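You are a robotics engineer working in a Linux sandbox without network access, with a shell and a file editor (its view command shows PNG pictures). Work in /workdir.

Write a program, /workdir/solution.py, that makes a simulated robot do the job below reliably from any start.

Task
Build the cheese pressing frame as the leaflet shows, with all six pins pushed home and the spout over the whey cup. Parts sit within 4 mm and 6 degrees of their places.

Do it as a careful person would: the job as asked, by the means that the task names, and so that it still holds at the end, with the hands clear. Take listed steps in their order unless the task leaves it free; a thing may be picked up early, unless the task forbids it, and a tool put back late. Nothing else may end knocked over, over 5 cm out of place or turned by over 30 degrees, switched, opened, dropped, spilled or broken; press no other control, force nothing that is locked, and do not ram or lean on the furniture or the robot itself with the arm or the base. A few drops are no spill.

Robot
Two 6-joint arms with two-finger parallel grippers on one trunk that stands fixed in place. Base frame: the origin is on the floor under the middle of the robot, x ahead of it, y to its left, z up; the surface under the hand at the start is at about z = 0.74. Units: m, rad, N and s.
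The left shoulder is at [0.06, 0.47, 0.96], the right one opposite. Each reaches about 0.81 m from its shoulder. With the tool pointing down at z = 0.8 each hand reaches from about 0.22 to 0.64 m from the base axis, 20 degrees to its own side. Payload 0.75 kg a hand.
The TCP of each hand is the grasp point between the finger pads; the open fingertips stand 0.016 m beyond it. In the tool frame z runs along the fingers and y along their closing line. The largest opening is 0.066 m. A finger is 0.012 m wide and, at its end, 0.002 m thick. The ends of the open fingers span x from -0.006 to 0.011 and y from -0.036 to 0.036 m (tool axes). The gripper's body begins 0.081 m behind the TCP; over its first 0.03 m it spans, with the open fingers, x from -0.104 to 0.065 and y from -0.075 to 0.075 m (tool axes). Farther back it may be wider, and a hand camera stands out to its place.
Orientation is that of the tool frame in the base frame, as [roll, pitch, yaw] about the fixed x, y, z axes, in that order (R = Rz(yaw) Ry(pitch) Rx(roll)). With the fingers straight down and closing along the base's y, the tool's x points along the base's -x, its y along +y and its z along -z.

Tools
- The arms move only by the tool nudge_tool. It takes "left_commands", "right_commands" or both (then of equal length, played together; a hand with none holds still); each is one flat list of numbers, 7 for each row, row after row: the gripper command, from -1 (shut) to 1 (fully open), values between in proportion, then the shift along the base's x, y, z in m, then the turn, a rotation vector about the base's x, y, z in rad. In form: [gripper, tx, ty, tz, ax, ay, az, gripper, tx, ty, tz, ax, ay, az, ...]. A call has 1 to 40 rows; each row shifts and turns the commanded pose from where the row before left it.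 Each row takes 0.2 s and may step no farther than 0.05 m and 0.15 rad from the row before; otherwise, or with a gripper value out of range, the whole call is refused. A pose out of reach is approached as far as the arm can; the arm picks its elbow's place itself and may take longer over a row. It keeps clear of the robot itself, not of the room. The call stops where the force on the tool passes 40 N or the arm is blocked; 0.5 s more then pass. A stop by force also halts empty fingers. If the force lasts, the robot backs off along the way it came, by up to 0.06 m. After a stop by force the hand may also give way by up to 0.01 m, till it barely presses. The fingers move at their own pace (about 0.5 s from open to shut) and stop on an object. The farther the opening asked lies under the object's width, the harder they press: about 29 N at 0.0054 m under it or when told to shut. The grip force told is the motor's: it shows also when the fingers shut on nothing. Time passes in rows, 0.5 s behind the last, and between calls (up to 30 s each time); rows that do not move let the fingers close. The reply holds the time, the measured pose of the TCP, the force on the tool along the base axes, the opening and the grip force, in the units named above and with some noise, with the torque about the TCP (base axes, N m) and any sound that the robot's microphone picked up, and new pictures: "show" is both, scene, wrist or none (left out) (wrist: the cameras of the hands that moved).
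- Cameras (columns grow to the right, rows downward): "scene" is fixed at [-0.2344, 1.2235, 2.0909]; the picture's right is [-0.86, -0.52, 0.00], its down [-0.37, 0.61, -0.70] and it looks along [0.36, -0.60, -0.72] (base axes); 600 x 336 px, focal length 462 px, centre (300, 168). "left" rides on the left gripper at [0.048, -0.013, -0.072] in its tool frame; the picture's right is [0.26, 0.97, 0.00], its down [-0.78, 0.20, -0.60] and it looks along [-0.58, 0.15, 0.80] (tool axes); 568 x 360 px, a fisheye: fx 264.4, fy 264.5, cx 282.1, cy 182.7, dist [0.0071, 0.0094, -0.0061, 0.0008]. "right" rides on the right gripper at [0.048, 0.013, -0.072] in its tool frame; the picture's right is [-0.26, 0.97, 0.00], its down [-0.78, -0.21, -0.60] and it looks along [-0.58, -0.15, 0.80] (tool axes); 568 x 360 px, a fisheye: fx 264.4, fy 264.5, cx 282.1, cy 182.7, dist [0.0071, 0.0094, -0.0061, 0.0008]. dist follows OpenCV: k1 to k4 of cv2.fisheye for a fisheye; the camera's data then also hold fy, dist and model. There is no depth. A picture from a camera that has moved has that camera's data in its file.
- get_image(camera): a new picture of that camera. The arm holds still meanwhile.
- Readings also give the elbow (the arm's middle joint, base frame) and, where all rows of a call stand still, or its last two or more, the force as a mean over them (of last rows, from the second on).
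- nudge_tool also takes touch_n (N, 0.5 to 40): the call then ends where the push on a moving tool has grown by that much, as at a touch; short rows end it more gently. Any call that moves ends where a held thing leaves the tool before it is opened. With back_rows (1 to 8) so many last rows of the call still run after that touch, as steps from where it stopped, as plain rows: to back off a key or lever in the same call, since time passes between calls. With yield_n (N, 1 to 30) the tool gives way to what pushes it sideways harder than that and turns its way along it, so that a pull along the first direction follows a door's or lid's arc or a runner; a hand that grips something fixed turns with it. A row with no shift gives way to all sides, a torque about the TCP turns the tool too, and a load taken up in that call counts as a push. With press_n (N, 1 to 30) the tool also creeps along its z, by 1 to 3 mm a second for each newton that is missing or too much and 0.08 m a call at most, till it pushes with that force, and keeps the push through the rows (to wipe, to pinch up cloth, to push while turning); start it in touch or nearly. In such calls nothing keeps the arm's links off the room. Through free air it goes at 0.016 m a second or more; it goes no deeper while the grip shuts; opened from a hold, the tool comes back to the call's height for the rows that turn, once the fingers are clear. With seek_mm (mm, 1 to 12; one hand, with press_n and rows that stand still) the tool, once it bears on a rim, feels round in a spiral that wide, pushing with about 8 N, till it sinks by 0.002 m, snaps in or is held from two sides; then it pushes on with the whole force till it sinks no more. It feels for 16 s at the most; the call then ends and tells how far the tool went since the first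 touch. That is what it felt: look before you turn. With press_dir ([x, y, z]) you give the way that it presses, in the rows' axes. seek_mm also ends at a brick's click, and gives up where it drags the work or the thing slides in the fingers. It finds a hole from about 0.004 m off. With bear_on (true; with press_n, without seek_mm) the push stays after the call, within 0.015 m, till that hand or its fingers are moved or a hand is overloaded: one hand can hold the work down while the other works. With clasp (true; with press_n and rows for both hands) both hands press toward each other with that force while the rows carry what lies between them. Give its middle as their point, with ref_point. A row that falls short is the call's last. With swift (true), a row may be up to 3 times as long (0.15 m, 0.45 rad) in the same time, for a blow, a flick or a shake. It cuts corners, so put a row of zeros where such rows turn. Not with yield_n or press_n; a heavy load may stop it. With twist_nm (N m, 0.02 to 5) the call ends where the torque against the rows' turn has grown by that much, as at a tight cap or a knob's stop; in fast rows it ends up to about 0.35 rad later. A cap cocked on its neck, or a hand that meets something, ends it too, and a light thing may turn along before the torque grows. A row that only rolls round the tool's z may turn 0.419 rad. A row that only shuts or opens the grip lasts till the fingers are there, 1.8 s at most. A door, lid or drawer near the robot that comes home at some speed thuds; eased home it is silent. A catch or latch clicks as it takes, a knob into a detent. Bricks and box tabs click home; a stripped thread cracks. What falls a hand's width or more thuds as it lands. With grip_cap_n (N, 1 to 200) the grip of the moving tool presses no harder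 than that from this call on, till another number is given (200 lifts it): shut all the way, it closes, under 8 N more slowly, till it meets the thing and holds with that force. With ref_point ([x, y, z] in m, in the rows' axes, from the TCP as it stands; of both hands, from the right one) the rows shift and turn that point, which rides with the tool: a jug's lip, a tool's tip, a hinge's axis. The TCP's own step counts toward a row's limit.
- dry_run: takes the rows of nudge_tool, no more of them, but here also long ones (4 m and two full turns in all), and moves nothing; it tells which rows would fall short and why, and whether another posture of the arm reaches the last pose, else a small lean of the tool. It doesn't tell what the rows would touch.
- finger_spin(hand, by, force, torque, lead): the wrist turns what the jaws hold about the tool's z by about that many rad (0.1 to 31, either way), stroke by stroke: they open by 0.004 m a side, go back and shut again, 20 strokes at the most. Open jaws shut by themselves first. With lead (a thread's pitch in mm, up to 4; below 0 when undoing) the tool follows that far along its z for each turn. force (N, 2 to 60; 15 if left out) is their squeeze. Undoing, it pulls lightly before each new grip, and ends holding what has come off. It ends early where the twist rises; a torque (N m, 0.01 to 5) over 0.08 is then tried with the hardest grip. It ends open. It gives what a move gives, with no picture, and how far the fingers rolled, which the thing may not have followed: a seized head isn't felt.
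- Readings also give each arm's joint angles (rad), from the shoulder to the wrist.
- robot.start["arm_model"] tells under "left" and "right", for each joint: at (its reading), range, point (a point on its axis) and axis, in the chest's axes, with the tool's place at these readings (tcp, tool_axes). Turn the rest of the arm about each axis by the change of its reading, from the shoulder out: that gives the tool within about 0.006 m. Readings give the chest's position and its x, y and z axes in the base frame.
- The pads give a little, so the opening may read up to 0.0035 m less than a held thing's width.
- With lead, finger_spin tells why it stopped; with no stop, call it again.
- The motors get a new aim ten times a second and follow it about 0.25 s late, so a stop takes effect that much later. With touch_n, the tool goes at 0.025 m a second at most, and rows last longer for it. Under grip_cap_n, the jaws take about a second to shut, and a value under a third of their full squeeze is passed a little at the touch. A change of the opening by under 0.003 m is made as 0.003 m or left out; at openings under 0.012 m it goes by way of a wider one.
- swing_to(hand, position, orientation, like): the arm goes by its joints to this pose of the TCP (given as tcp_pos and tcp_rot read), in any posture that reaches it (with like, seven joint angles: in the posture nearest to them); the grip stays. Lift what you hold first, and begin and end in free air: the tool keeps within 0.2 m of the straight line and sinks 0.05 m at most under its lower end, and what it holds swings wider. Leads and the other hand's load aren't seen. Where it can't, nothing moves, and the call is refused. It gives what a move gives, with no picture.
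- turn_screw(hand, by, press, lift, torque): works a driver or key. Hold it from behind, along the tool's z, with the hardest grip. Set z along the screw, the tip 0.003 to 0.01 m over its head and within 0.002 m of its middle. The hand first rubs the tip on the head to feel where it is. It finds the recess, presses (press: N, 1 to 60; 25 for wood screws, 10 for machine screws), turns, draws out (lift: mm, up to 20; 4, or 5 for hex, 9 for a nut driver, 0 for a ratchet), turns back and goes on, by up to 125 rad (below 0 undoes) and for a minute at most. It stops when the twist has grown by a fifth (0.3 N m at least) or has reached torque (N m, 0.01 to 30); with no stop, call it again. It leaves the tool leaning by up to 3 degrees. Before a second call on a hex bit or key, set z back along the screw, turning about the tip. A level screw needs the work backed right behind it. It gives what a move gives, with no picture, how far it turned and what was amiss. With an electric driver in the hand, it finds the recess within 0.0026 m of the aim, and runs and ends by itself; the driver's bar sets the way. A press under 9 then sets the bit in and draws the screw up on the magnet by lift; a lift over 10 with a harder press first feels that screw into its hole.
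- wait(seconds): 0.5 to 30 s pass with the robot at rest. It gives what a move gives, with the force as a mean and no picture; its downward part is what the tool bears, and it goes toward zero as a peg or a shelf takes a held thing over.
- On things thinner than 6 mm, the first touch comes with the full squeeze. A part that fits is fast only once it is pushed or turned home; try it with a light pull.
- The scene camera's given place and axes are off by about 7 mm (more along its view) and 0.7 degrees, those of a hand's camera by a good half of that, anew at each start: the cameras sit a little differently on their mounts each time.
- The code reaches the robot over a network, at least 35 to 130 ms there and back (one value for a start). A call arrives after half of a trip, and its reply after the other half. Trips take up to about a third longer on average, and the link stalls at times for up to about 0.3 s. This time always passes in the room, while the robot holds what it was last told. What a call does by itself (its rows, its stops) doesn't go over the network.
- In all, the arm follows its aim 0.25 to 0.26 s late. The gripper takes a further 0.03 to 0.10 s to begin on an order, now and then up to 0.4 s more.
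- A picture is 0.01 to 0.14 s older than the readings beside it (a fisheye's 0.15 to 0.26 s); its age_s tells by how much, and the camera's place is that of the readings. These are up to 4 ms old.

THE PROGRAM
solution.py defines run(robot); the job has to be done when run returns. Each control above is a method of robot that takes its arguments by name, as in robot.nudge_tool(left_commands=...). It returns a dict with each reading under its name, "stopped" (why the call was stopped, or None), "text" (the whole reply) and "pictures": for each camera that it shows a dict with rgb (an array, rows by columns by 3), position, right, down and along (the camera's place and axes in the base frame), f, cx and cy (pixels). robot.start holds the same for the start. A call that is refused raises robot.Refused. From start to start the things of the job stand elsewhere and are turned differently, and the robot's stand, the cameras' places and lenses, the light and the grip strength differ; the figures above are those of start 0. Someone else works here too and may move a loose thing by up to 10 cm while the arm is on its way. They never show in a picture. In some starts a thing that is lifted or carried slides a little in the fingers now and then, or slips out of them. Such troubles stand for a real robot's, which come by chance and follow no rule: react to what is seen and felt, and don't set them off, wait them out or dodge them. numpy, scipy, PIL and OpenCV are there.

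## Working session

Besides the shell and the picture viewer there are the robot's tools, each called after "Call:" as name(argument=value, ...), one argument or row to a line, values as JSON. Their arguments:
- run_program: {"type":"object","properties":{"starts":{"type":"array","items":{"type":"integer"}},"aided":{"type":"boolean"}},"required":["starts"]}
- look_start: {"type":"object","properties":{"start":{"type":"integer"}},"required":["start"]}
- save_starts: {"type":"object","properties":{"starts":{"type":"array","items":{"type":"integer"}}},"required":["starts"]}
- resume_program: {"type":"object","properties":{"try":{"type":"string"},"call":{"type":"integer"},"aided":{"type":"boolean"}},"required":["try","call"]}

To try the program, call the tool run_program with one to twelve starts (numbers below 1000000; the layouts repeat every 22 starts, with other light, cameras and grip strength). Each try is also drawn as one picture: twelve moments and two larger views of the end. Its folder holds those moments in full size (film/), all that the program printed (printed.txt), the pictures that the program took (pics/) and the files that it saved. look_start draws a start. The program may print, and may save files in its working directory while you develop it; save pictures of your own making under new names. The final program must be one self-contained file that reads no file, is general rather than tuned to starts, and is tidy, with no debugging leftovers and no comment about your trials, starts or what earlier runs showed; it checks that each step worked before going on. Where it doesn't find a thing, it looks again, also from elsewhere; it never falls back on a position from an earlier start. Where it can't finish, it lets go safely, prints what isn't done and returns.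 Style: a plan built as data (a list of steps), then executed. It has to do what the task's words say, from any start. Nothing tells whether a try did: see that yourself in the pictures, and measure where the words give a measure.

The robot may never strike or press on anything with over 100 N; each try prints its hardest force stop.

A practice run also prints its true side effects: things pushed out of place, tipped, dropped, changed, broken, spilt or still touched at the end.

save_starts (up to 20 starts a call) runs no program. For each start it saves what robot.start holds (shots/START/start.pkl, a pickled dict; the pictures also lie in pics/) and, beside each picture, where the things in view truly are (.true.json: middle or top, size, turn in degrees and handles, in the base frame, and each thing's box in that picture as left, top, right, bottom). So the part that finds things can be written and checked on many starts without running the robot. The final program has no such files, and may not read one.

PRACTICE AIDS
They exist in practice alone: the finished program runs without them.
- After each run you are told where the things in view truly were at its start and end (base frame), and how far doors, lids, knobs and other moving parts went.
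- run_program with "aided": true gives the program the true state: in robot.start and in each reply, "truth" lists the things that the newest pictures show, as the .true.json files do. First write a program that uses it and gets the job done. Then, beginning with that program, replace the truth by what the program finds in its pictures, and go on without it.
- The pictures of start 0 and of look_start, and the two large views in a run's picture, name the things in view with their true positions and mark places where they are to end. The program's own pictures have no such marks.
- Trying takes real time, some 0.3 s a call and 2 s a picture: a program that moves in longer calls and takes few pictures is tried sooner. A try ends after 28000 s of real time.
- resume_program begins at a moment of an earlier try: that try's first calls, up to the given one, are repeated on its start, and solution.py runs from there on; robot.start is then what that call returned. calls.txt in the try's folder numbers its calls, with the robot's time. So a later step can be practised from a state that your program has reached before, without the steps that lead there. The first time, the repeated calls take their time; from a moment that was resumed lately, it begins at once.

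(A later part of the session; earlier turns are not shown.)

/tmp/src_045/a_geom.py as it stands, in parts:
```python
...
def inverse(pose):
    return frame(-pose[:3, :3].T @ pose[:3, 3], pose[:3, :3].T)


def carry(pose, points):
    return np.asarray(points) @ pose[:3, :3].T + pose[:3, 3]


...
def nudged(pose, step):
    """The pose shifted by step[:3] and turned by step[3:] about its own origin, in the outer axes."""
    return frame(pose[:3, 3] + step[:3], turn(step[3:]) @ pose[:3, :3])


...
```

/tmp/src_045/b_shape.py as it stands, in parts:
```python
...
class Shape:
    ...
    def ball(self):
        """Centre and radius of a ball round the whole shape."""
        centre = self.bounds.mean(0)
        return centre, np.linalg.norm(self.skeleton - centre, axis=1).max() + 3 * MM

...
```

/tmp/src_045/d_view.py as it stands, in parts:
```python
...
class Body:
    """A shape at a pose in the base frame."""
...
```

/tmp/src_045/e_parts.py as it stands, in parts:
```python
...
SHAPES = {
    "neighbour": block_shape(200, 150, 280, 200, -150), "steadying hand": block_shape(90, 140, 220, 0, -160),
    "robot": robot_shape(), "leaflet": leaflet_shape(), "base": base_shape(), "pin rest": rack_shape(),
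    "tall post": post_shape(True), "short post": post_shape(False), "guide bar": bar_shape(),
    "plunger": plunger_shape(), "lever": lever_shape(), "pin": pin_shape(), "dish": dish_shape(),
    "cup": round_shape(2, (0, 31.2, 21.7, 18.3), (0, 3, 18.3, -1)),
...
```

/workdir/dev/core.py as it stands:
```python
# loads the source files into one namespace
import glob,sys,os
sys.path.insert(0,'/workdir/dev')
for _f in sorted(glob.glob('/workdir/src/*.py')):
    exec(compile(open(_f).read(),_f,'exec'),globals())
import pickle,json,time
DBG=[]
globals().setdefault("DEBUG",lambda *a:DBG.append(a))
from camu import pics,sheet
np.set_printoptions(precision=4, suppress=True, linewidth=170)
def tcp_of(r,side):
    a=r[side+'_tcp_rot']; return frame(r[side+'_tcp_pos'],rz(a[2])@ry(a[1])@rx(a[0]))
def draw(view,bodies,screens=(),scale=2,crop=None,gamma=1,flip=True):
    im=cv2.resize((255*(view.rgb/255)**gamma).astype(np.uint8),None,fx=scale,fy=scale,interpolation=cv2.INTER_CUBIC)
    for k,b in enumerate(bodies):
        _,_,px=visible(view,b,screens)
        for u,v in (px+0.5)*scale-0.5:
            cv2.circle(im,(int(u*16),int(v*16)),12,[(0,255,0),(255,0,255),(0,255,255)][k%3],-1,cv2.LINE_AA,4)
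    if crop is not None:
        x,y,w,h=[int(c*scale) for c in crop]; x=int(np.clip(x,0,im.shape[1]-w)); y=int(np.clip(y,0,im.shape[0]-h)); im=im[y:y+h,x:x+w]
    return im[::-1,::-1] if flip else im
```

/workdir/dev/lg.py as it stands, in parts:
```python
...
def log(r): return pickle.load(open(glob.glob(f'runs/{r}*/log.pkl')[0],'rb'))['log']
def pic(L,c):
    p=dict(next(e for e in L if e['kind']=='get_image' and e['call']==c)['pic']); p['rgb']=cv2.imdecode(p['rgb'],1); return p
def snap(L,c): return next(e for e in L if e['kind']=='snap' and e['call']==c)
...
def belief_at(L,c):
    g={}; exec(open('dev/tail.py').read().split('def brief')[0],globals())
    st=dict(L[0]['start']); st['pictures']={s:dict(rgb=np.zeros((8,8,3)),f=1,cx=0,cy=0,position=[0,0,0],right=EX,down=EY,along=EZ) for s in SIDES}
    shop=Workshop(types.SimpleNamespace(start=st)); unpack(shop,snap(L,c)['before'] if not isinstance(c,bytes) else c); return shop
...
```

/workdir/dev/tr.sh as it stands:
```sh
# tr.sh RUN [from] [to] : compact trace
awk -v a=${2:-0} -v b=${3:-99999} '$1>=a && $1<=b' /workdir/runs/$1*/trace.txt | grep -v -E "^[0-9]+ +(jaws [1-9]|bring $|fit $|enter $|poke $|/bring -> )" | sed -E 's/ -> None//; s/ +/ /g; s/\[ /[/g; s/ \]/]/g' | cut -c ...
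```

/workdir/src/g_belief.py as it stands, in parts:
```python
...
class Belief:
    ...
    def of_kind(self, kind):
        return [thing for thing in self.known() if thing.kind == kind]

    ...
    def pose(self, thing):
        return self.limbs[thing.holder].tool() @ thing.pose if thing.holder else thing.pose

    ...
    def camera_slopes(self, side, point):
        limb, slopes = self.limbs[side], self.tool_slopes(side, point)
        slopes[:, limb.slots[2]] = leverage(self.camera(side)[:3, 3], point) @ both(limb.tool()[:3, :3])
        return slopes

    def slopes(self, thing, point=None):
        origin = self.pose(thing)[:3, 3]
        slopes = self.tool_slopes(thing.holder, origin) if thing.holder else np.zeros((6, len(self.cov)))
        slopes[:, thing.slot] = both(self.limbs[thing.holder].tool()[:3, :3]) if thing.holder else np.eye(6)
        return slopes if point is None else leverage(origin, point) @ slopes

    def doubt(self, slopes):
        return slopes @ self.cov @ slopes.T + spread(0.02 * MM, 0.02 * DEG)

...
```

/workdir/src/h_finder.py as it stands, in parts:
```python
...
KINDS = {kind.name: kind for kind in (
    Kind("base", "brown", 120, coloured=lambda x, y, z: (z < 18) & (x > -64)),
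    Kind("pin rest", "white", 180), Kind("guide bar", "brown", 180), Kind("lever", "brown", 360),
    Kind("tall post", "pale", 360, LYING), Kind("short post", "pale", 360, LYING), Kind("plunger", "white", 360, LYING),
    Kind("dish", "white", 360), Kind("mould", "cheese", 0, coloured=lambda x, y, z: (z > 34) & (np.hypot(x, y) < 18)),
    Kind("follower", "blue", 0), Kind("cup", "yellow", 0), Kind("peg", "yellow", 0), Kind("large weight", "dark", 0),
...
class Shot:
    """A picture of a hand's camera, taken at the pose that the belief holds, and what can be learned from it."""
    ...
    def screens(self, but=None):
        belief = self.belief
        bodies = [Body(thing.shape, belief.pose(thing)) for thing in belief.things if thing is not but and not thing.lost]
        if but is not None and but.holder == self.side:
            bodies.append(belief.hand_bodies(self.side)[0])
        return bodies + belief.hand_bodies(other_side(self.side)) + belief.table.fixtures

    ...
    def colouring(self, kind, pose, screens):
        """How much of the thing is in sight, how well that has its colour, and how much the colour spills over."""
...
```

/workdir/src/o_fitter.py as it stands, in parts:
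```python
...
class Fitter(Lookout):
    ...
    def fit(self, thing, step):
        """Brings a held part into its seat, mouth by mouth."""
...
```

```bash
cd /workdir/dev; cat > t.py <<'E'
from lg import *
import sys
L=log(sys.argv[1]); last={}
for e in L:
    if e['kind']=='get_image' and e['r'].get('truth'):
        T=e['r']['truth']; T=T['things'] if isinstance(T,dict) else T
        s=snap(L,e['call']); th={k:p for k,p,r,h in s['things']}; base=th['base']
        row=[]
        for t in T:
            n=t['name'].split()[-1]; c=np.array(t.get('centre') or t.get('middle'))
            if t['name'] in('tall post','guide bar','forked plunger','press lever','weight peg') and c[2]>0.83:
                row.append(f"{n[:4]} {c[0]*1e3-530:.0f},{c[1]*1e3-50:.0f},{c[2]*1e3:.0f} t{t.get('tilt')}")
        r=' | '.join(row)
        if r and r!=last.get(0):
            b=' '.join(f"{k[:4]} {np.round(carry(inverse(base)@th[k],SHAPES[k].ball[0])[:2]*1e3,1)}" for k in('tall post','plunger','lever'))
            print(e['call'],r,' BEL',b)
        last[0]=r
E
python t.py 049 | awk 'NR%2==0' | cut -c1-220 | head -50; cat > t2.py <<'E'
from lg import *
L=log('049')
for c in (1015,1022,1029,1036):
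    s=belief_at(L,c); b=s.belief; shot=Shot(b,'right',pic(L,c)); t=b.of_kind('large weight')[0]
    prior = b.doubt(b.slopes(t) - b.camera_slopes('right', t.pose[:3, 3]))
    f=fit(shot.view,Body(t.shape,t.pose),prior,shot.screens(t),b.rng); print(c,f.agreement,f.weakest,f.extent,shot.colouring(KINDS[t.kind],nudged(t.pose,f.step),shot.screens(t)))
E
python t2.py
```

```text
721 post 0,84,857 t0 | bar -1,-1,884 t0 | plun -1,0,895 t0 | leve 0,-47,985 t12  BEL tall [ 0.3 84.7] plun [-1.2  1.3] leve [ -0.6 -46.9]
731 post -1,84,858 t0 | bar -1,-1,884 t0 | plun -2,0,895 t0 | leve -1,-31,961 t12  BEL tall [ 0.3 84.8] plun [-1.3  1.3] leve [ -0.5 -31.9]
740 post 0,84,858 t0 | bar -1,-2,884 t0 | plun -1,-3,895 t3 | leve -2,-37,963 t5  BEL tall [ 0.4 84.8] plun [-1.1  1. ] leve [ -2.2 -37.2]
751 post 0,84,857 t0 | bar -1,-2,884 t0 | plun -1,-2,895 t1 | leve -4,-33,964 t4  BEL tall [ 0.3 85.2] plun [-1.3  0.8] leve [ -4.3 -33.6]
779 post 0,84,857 t0 | bar -1,-2,884 t0 | plun -1,-1,895 t0 | leve -1,-46,978 t13  BEL tall [-0.  84.7] plun [-1.1  0.7] leve [ -1.8 -45.9]
788 post 0,84,857 t0 | bar -1,-2,884 t0 | plun 0,-2,895 t1 | leve 1,-35,960 t12  BEL tall [-0. 85.] plun [-0.9  0.7] leve [  0.1 -34.6]
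797 post 0,84,858 t0 | bar -1,-3,884 t0 | plun -1,-3,895 t2 | leve -4,-37,963 t6  BEL tall [-0. 85.] plun [-1.2  0.5] leve [ -4.  -37.2]
805 post 0,84,857 t0 | bar -1,-2,884 t0 | plun -1,-2,895 t1 | leve -2,-33,951 t13  BEL tall [ 0.  85.1] plun [-1.   0.4] leve [ -2.2 -32.4]
814 post -1,84,858 t1 | bar -1,-1,884 t0 | plun -1,-1,895 t0 | leve -1,-33,940 t14  BEL tall [-0.  85.2] plun [-1.   0.5] leve [ -1.2 -32.6]
823 post -1,84,858 t1 | bar -1,-2,884 t0 | plun -1,-1,895 t0 | leve -1,-33,937 t10  BEL tall [-0.3 84.1] plun [-0.9  0.5] leve [ -1.4 -32.2]
869 post 0,85,857 t0 | bar -1,-2,884 t0 | plun -1,-1,895 t0 | leve 0,-35,936 t9  BEL tall [-0.1 84.3] plun [-0.5 -0.4] leve [ -1.1 -35. ]
876 post -1,85,858 t1 | bar -1,-2,884 t0 | plun -1,-1,895 t1 | leve -2,-33,946 t3  BEL tall [-0.1 84.5] plun [-0.6 -0.7] leve [ -1.6 -32.9]
882 post -1,85,858 t1 | bar -1,-2,884 t1 | plun -1,-1,895 t0 | leve -2,-33,947 t3  BEL tall [-0.1 84.5] plun [-0.5 -0.6] leve [ -1.4 -32.6]
895 post -1,85,858 t1 | bar -1,-2,884 t1 | plun -2,-1,895 t0 | leve -2,-33,947 t3  BEL tall [ 0.  84.7] plun [-0.7 -1.1] leve [ -2.7 -33.3]
916 post 0,85,857 t0 | bar 0,-1,884 t0 | plun -1,-1,895 t0 | leve 0,-34,939 t1  BEL tall [-0.1 85. ] plun [-0.7 -0.9] leve [ -1.1 -34.8]
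995 post 0,85,857 t0 | bar 0,-1,884 t0 | plun -1,-1,895 t0 | leve 0,-34,939 t1 | peg 0,-154,1013 t1  BEL tall [ 0.3 84.9] plun [-0.9 -1. ] leve [ -1.  -34.2]
1060 post 0,84,859 t1 | bar 0,-1,885 t0 | plun -1,-2,895 t1 | leve -1,-36,938 t3 | peg -2,-155,968 t3  BEL tall [ 0.5 84.9] plun [-0.9 -1.5] leve [ -0.9 -35. ]
1081 post 0,84,859 t1 | bar 0,-2,885 t1 | plun -1,-2,895 t2 | leve -1,-37,938 t3 | peg -2,-155,968 t3  BEL tall [ 0.5 84.8] plun [-0.9 -1.9] leve [ -0.9 -35.3]
1101 post 0,84,859 t1 | bar 0,-2,885 t1 | plun 0,-2,895 t2 | leve 0,-37,938 t3 | peg -1,-156,968 t3  BEL tall [ 0.3 84.4] plun [-0.8 -2.2] leve [ -0.5 -35.5]
1121 post 0,83,859 t1 | bar 0,-2,885 t1 | plun 0,-3,895 t2 | leve 0,-38,938 t3 | peg 0,-157,968 t3  BEL tall [ 0.2 83.9] plun [-0.8 -2.5] leve [ -0.4 -35.6]
1217 post 1,83,859 t2 | bar 0,-2,885 t1 | plun 0,-3,895 t2 | leve 0,-38,937 t3 | peg 0,-158,968 t3  BEL tall [-0.1 84.3] plun [-0.4 -2.7] leve [ -0.3 -35.8]
1015 0.8441138615618948 0.7110798132076158 147.80040450071692 (np.float64(1.0), np.float64(0.0706539985392855), np.float64(0.2535733835299392))
1022 0.8571258668793623 0.712003278450141 147.25801473356316 (np.float64(1.0), np.float64(0.06061703040802866), np.float64(0.260679451003391))
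1029 0.8475229398824322 0.7202056452265413 146.94591634491496 (np.float64(1.0), np.float64(0.07266856638835925), np.float64(0.24678203032338694))
1036 0.8613932604150651 0.7560479957817262 147.67264704221887 (np.float64(1.0), np.float64(0.08285740438277918), np.float64(0.27315296111113635))
```

```bash
cd /workdir; bash dev/tr.sh 049 1183 1217 | cut -c1-120; python dev/lg.py 049 1202 1206 1217 both c=3; cat dev/entries.py
```

```text
1183 jaws 0.0m 0.0
1186 travel_to err[-0.3 0.8 1.7 0.2 0. -0.5]
1187 look r 7 dtool [0. 0. 0.5]
1188 steer err[1.1 -1.3 -0.8 -0.2 0.2 -0.1]
1189 steer err[-0.3 1.2 -1.1 -0.2 0.1 0.2]
1190 steer err[0.8 1.7 0.4 -0.3 0.2 0.2]
1191 push 1.0N err[-1.6 -1. -1.7 -0.2 0.3 0.1]
1192 push 1.0N err[-1.6 -0.9 -1.6 -0.2 0.3 0.1]
1192 slide -3.0m -> 0.7m 
1194 steer err[1.6 -0.3 1.3 -0.3 0.5 0.3]
1195 glide err[-0.3 0.4 0.2 0.1 -0. -0.1]
1196 /poke -> <<run_path>.Hand object at 0x7fd3727f5450> 
1199 look r 7 dtool [-0.8 0. -0.]
1199 review -> True off[-0.2 -0.1 -0.1] rot[0. -2.3 -0.] h0.2
1202 look l 15 dtool [0.2 1.2 -0.9]
1202 review -> True off[-2.7 -0.3 0.2] rot[-0. -1.4 1.1] h2.7
1203 jaws 0.0m 0.0
1205 travel_to err[2.2 1.3 -0.2 0.1 -0. -0.2]
1206 look l 7 dtool [0. 0.4 0.2]
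1207 steer err[-0.7 -1.7 0.5 0.1 -0.1 -0.4]
1208 steer err[-0.2 0.6 -1. 0.3 -0.2 -0.3]
1209 push 1.0N err[-6.4 -6.8 -1.2 -0.1 0.2 -1.2]
1210 push 1.0N err[-2.3 -3.2 0.3 -0.2 0.2 -0.6]
1210 slide -3.0m -> 4.4m 
1212 steer err[1.2 -1.2 3.3 0.2 0.4 -0.6]
1213 glide err[-0.6 1. -1. -0. 0. 0.2]
1214 /poke -> <<run_path>.Hand object at 0x7fd37270a660> 
1217 look l 14 dtool [0. 0.8 -0.9]
1217 review -> True off[-2.6 -0.2 0.1] rot[0. -1.4 1.] h2.6
# entries.py RUN...: for each enter: step, side, joints, number of tries
from lg import *
np.set_printoptions(precision=2,suppress=True,linewidth=160)
for run in sys.argv[1:]:
  for path in sorted(glob.glob(f'runs/{run}*/log.pkl')):
    L=pickle.load(open(path,'rb'))['log']; step=None; inside=False; out=[]
    ch={s:Chain(s,np.array([0,0,0.96])) for s in SIDES}
    for e in L:
        if e['kind']=='drive': last=e
        if e['kind']!='say': continue
        t=e['text'].strip()
        if t.startswith('==== STEP'): step=t[10:].split(' call')[0]
        if t.startswith('steady') and 'tries' not in locals(): pass
        if t.startswith('slide'):
            a,b=t.split('->'); goal=a.split()[1]; got=b.split()[0]
            f=lambda s: float(s[:-1]) if s.endswith('m') else 1e3*float(s)
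            q=last['q1']; out.append((step,last['side'][0],q,f(goal),f(got),ch[last['side']].strain(q)))
    prev=None
    print('##',path.split('/')[1])
    for step,side,q,goal,got,st in out:
        if (step,side)!=prev: print(f"\n{step[:14]:14} {side} q2 {q[1]:.2f} q3 {q[2]:.2f} q5 {q[4]:.2f} s{st:.1f}:",end='')
        prev=(step,side); print(f" {goal:.0f}>{got:.0f}",end='')
    print()
```

View /workdir/v/a.png

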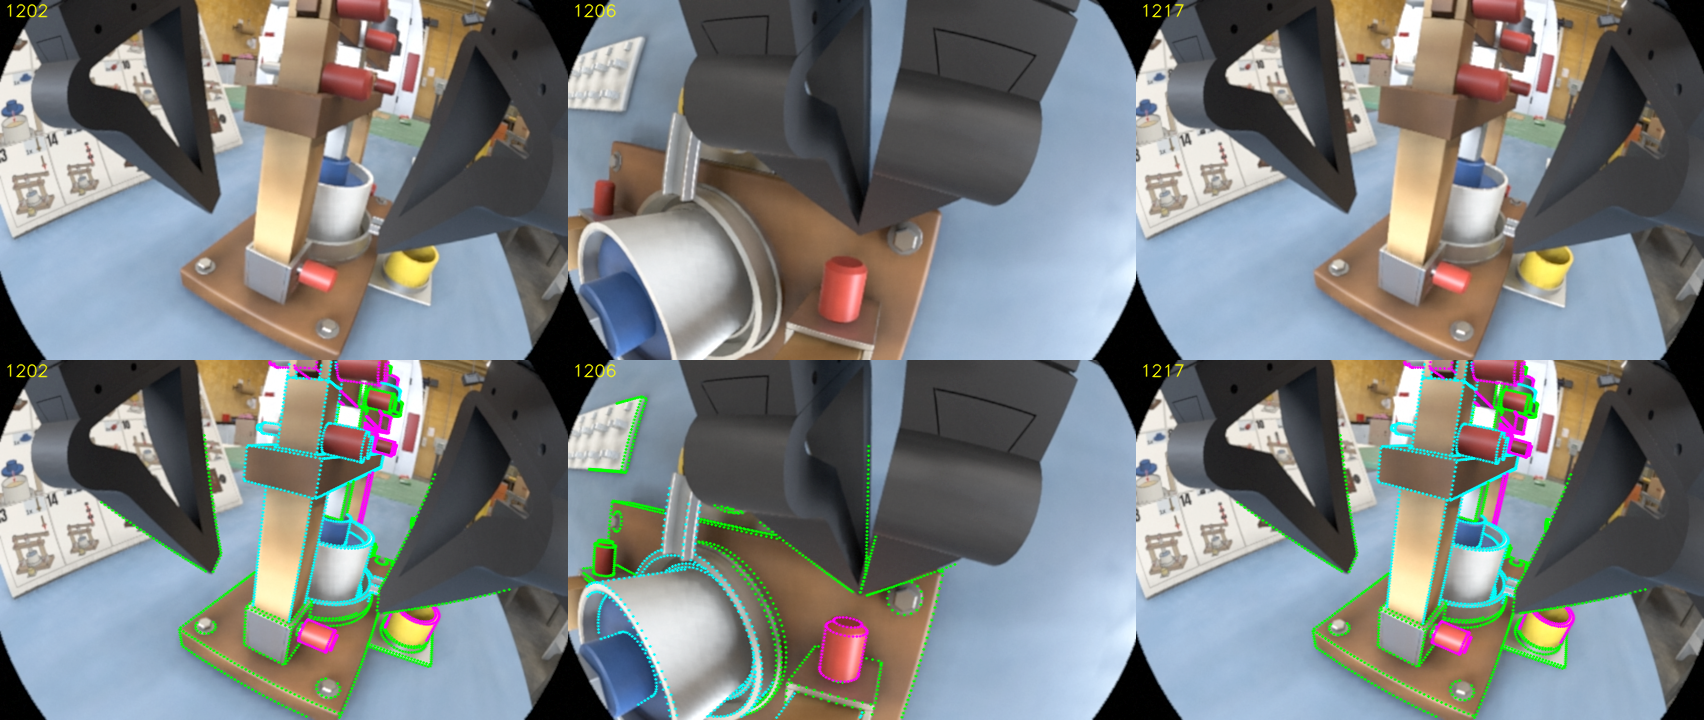

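```bash
cd /workdir; wc -l src/*.py
```

```text
   130 src/a_geom.py
   160 src/b_shape.py
    40 src/c_hand.py
   234 src/d_view.py
   163 src/e_parts.py
    62 src/f_arm.py
   255 src/g_belief.py
   308 src/h_finder.py
   115 src/i_grips.py
   175 src/j_scene.py
   299 src/k_planner.py
   234 src/l_motion.py
    86 src/m_plan.py
   146 src/n_lookout.py
   313 src/o_fitter.py
   209 src/p_workshop.py
  2929 total
```

```bash
cd /workdir; cat src/a_geom.py src/b_shape.py src/c_hand.py
```

```text
"""Builds the cheese pressing frame with two arms, guided by the hand cameras.

The parts are known as shapes (edges and solids). Their edges are fitted to the pictures, which tells
where a part lies, where the hand truly is, and how a part sits in the fingers. The job is a list of
steps; for each one a planner picks an arm and a grip, and passes the part over the table to the other
arm where one grip cannot do both the picking and the fitting.
"""
import collections
import contextlib
import functools
import itertools
from dataclasses import dataclass, field, replace

import cv2
import numpy as np
from scipy.sparse.csgraph import dijkstra
from scipy.spatial import ConvexHull, cKDTree

MM = 1e-3
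DEG = np.pi / 180
EX, EY, EZ = np.eye(3)
SIDES = ("left", "right")
TABLE = 0.74


# ---------------------------------------------------------------- frames

def unit(v):
    v = np.asarray(v, float)
    return v / (np.linalg.norm(v, axis=-1, keepdims=True) + 1e-12)


def turn(vector):
    """Rotation matrix of a rotation vector."""
    return cv2.Rodrigues(np.asarray(vector, float).reshape(3, 1))[0]


def turn_of(matrix):
    """Rotation vector of a rotation matrix."""
    axis = np.array([matrix[2, 1] - matrix[1, 2], matrix[0, 2] - matrix[2, 0], matrix[1, 0] - matrix[0, 1]]) / 2
    sine, cosine = np.linalg.norm(axis), (np.trace(matrix) - 1) / 2
    if sine < 1e-7:
        return axis if cosine > 0 else cv2.Rodrigues(np.array(matrix))[0].ravel()
    return axis / sine * np.arctan2(sine, cosine)


def turns(axis, angles):
    """Rotation matrices about the x, y or z axis (0, 1, 2), for one angle or many."""
    i, j = (axis + 1) % 3, (axis + 2) % 3
    out = np.zeros(np.shape(angles) + (3, 3))
    out[..., axis, axis] = 1
    out[..., i, i] = out[..., j, j] = np.cos(angles)
    out[..., j, i], out[..., i, j] = np.sin(angles), -np.sin(angles)
    return out


rx, ry, rz = (functools.partial(turns, axis) for axis in range(3))


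def frame(position=(0, 0, 0), rotation=np.eye(3)):
    pose = np.eye(4)
    pose[:3, :3], pose[:3, 3] = rotation, position
    return pose


def inverse(pose):
    return frame(-pose[:3, :3].T @ pose[:3, 3], pose[:3, :3].T)


def carry(pose, points):
    return np.asarray(points) @ pose[:3, :3].T + pose[:3, 3]


def shifted(pose, by):
    return frame(pose[:3, 3] + by, pose[:3, :3])


def backed(tool, by):
    return shifted(tool, -by * tool[:3, 2])


def nudged(pose, step):
    """The pose shifted by step[:3] and turned by step[3:] about its own origin, in the outer axes."""
    return frame(pose[:3, 3] + step[:3], turn(step[3:]) @ pose[:3, :3])


def step_to(start, goal):
    """The step that nudged() needs to get from one pose to another."""
    return np.concatenate([goal[:3, 3] - start[:3, 3], turn_of(goal[:3, :3] @ start[:3, :3].T)])


def spread(shift, angle, axes=np.eye(3)):
    """Covariance of a step, from standard deviations along and about the given axes (columns)."""
    cov = np.zeros((6, 6))
    cov[:3, :3] = axes @ np.diag(np.broadcast_to(shift, 3) ** 2) @ axes.T
    cov[3:, 3:] = axes @ np.diag(np.broadcast_to(angle, 3) ** 2) @ axes.T
    return cov


def leverage(origin, point):
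    """Turns a step about the origin into the same motion told as a step about the point."""
    matrix = np.eye(6)
    matrix[:3, 3:] = np.cross(np.eye(3), point - origin).T
    return matrix


def both(rotation):
    """A rotation that acts on the shift and on the turn of a step."""
    return np.kron(np.eye(2), rotation)


def across(axis):
    """Two unit vectors at right angles to an axis and to each other."""
    first = unit(np.cross(axis, EX if abs(axis[0]) < 0.9 else EY))
    return first, np.cross(axis, first)


def other_side(side):
    return SIDES[1 - SIDES.index(side)]


def heading(vector):
    return np.arctan2(vector[1], vector[0])


def wrap(angle):
    return (angle + np.pi) % (2 * np.pi) - np.pi


DOWN = np.diag([-1.0, 1.0, -1.0])


# ---------------------------------------------------------------- shapes

class Shape:
    """The edges and solids of a rigid thing in its own frame. It is described in mm and kept in m."""

    def __init__(self, spacing=2.0):
        self.spacing = spacing
        self.points, self.tangents, self.corners = np.zeros((0, 3)), np.zeros((0, 3)), np.zeros((0, 3))
        self.boxes, self.tubes, self.hulls, self.rounds = [], [], [], []

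    def _add(self, points, tangents):
        self.points = np.vstack([self.points, points * MM])
        self.tangents = np.vstack([self.tangents, np.broadcast_to(tangents, points.shape)])

    def _stations(self, length):
        count = max(1, round(length / self.spacing))
        return ((np.arange(count) + 0.5) / count)[:, None]

    def line(self, a, b):
        a, b = np.array(a, float), np.array(b, float)
        self._add(a + (b - a) * self._stations(np.linalg.norm(b - a)), unit(b - a))

    def square(self, half_x, half_y, z, x=0.0, y=0.0):
        corners = [(x + i * half_x, y + j * half_y, z) for i, j in ((1, 1), (-1, 1), (-1, -1), (1, -1))]
        for k in range(4):
            self.line(corners[k - 1], corners[k])
        return corners

    def prism(self, low, high):
        """The edges of an upright prism or frustum between two squares, given as for square()."""
        for a, b in zip(self.square(*low), self.square(*high)):
            self.line(a, b)

    def circle(self, centre, axis, radius):
        u, v = across(np.array(axis, float))
        angle = 2 * np.pi * self._stations(max(2 * np.pi * radius, 16 * self.spacing))
        self._add(centre + radius * (np.cos(angle) * u + np.sin(angle) * v), np.cos(angle) * v - np.sin(angle) * u)

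    def solid(self, half_x, half_y, z0, z1, x=0.0, y=0.0):
        centre, half = np.array([x, y, (z0 + z1) / 2]) * MM, np.array([half_x, half_y, (z1 - z0) / 2]) * MM
        self.boxes.append((centre, half))
        self.corners = np.vstack([self.corners, centre + half * np.array(list(itertools.product((1, -1), repeat=3)))])

    def hull(self, corners):
        self.hulls.append(np.unique(ConvexHull(np.array(corners) * MM).equations.round(7), axis=0))
        self.corners = np.vstack([self.corners, np.array(corners) * MM])

    def box(self, half_x, half_y, z0, z1, x=0.0, y=0.0):
        self.solid(half_x, half_y, z0, z1, x, y)
        self.prism((half_x, half_y, z0, x, y), (half_x, half_y, z1, x, y))

    def outline(self, a, b, radius_a, radius_b):
        """A cylinder or cone, whose two outlines depend on where it is seen from."""
        a, b = np.array(a, float), np.array(b, float)
        along = self._stations(np.linalg.norm(b - a))
        self.rounds.append(((a + (b - a) * along) * MM, unit(b - a), (radius_a + (radius_b - radius_a) * along) * MM))

    def tube(self, a, b, radius, bore=0.0, ends=(True, True), sides=True):
        a, b = np.array(a, float), np.array(b, float)
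        axis = unit(b - a)
        self.tubes.append(((a + b) / 2 * MM, axis, np.linalg.norm(b - a) / 2 * MM, radius * MM, bore * MM))
        if sides:
            self.outline(a, b, radius, radius)
        for end, shown in zip((a, b), ends):
            for r in (radius, bore):
                if shown and r:
                    self.circle(end, axis, r)

    def disc(self, z0, z1, radius, bore=0.0, x=0.0, y=0.0, **options):
        self.tube((x, y, z0), (x, y, z1), radius, bore, **options)

    def edges(self, eye):
        """Points and tangents of all edges and outlines as seen from an eye, hidden ones included."""
        points, tangents = [self.points], [self.tangents]
        for centres, axis, radii in self.rounds:
            offset = eye - centres
            offset -= (offset @ axis)[:, None] * axis
            ratio = np.clip(radii / (np.linalg.norm(offset, axis=1, keepdims=True) + 1e-9), 0, 1)
            towards = unit(offset)
            for sign in (1, -1):
                points.append(centres + radii * (ratio * towards + sign * np.sqrt(1 - ratio ** 2) * np.cross(axis, towards)))
                tangents.append(np.broadcast_to(axis, centres.shape))
        return np.vstack(points), np.vstack(tangents)

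    def skeleton(self):
        """Points on all edges and corners, and along the sides of the round parts."""
        outlines = [self.edges(eye)[0][len(self.points):] for eye in 5 * np.eye(3) + 0.1]
        return np.vstack([self.points, self.corners] + outlines)

    def bounds(self):
        return np.array([self.skeleton.min(0), self.skeleton.max(0)])

    def ball(self):
        """Centre and radius of a ball round the whole shape."""
        centre = self.bounds.mean(0)
        return centre, np.linalg.norm(self.skeleton - centre, axis=1).max() + 3 * MM

    def sections(self):
        """The middles of a few sections along the shape's length."""
        low, high = self.bounds
        length = (high - low) * (np.arange(3) == np.argmax(high - low))
        count = int(np.clip(length.max() / 0.024, 2, 9))
        return (low + high) / 2 + ((np.arange(count) + 0.5) / count - 0.5)[:, None] * length

    def hides(self, eye, points, margin=-0.25 * MM):
        """Which points this shape, grown by the margin, hides from the eye."""
        rays = np.ascontiguousarray(np.transpose(points - eye))
        rays = np.where(np.abs(rays) < 1e-9, 1e-9, rays)
        far = 1 - (0.3 * MM + 2 * max(margin, 0)) / np.linalg.norm(rays, axis=0)
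        hidden = np.zeros(len(points), bool)
        for centre, half in self.boxes:
            a, b = (centre - half - margin - eye)[:, None] / rays, (centre + half + margin - eye)[:, None] / rays
            hidden |= np.maximum(np.minimum(a, b).max(0), 0) < np.minimum(np.maximum(a, b).min(0), far)
        for planes in self.hulls:
            rate = planes[:, :3] @ rays + 1e-12
            at = (margin - planes[:, 3] - planes[:, :3] @ eye)[:, None] / rate
            hidden |= np.where(rate < 0, at, 0).max(0).clip(0) < np.minimum(np.where(rate > 0, at, 1).min(0), far)
        for centre, axis, half, radius, bore in self.tubes:
            height, rise = (eye - centre) @ axis, axis @ rays + 1e-12
            offset, flat = eye - centre - height * axis, rays - rise * axis[:, None]
            length = (flat ** 2).sum(0) + 1e-18
            nearest = -(offset @ flat) / length
            miss = offset @ offset - nearest ** 2 * length
            a, b = (-half - margin - height) / rise, (half + margin - height) / rise
            reach = np.sqrt(np.maximum((radius + margin) ** 2 - miss, 0) / length)
            enter = np.maximum(np.maximum(np.minimum(a, b), nearest - reach), 0)
            leave = np.minimum(np.minimum(np.maximum(a, b), nearest + reach), far)
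            hit = enter < leave
            if bore:
                reach = np.sqrt(np.maximum((bore - margin) ** 2 - miss, 0) / length)
                hit &= (enter < nearest - reach) | (leave > nearest + reach)
            hidden |= hit
        return hidden

    def distance(self, points):
        """Signed distance from each point to the solids."""
        best, points = np.full(len(points), np.inf), np.ascontiguousarray(np.transpose(points))
        for centre, half in self.boxes:
            out = np.abs(points - centre[:, None]) - half[:, None]
            best = np.minimum(best, np.linalg.norm(np.maximum(out, 0), axis=0) + np.minimum(out.max(0), 0))
        for planes in self.hulls:
            best = np.minimum(best, (planes[:, :3] @ points + planes[:, 3:]).max(0))
        for centre, axis, half, radius, bore in self.tubes:
            offset = points - centre[:, None]
            height = axis @ offset
            r = np.sqrt(np.maximum((offset ** 2).sum(0) - height ** 2, 0))
            side, end = np.maximum(r - radius, bore - r) if bore else r - radius, np.abs(height) - half
            best = np.minimum(best, np.sqrt(np.maximum(side, 0) ** 2 + np.maximum(end, 0) ** 2) + np.minimum(np.maximum(side, end), 0))
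        return best


def farthest(shape, start, end):
    """How far the sections of a shape move between two poses, at the most."""
    return np.linalg.norm(carry(end, shape.sections) - carry(start, shape.sections), axis=1).max()


# ---------------------------------------------------------------- the hand

@functools.lru_cache(maxsize=64)
def _finger_shape(half_gap):
    shape = Shape(1.5)
    for sign in (1, -1):
        def at(x, y, z):
            return x, sign * (half_gap + y), z

        shape.line(at(-1.6, 0, 16), at(-18.3, 4.55, -31))
        shape.line(at(-1.6, 0, 16), at(8.1, 0, 16))
        shape.line(at(8.1, 2.5, 16), at(17.8, 22.3, -31))
        tip = [at(x, y, 16) for x in (-1.6, 8.1) for y in (0, 2.5)]
        neck = [at(x, y, -42) for x in (-22.2, 20.3) for y in (5.6, 26.9)]
        back = [at(x, y, z) for x, z in ((-29, -50), (-29, -58), (-21, -81), (21, -81)) for y in (6, 28)]
        shape.hull(tip + neck)
        shape.hull(neck + back)
        shape.tube(at(16, 5.8, -52.5), at(16, 29, -52.5), 12.5, ends=(False, False), sides=False)
    return shape


def finger_shape(gap):
    """Both fingers in the tool's frame."""
    return _finger_shape(round(gap / MM * 5) / 10)


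def palm_shape():
    """The gripper's body, its camera and its bracket in the tool's frame."""
    shape = Shape()
    shape.solid(24, 75, -105, -78)
    shape.solid(14, 32, -95, -66, x=53)
    shape.solid(45, 30, -150, -95, x=20)
    shape.hull([(x, y, z) for x, z in ((-40, -95), (-113, -100), (-127, -120), (-110, -148), (-40, -148)) for y in (-27, 27)])
    shape.solid(35, 31, -232, -105, x=-5)
    return shape


PALM = palm_shape()
```

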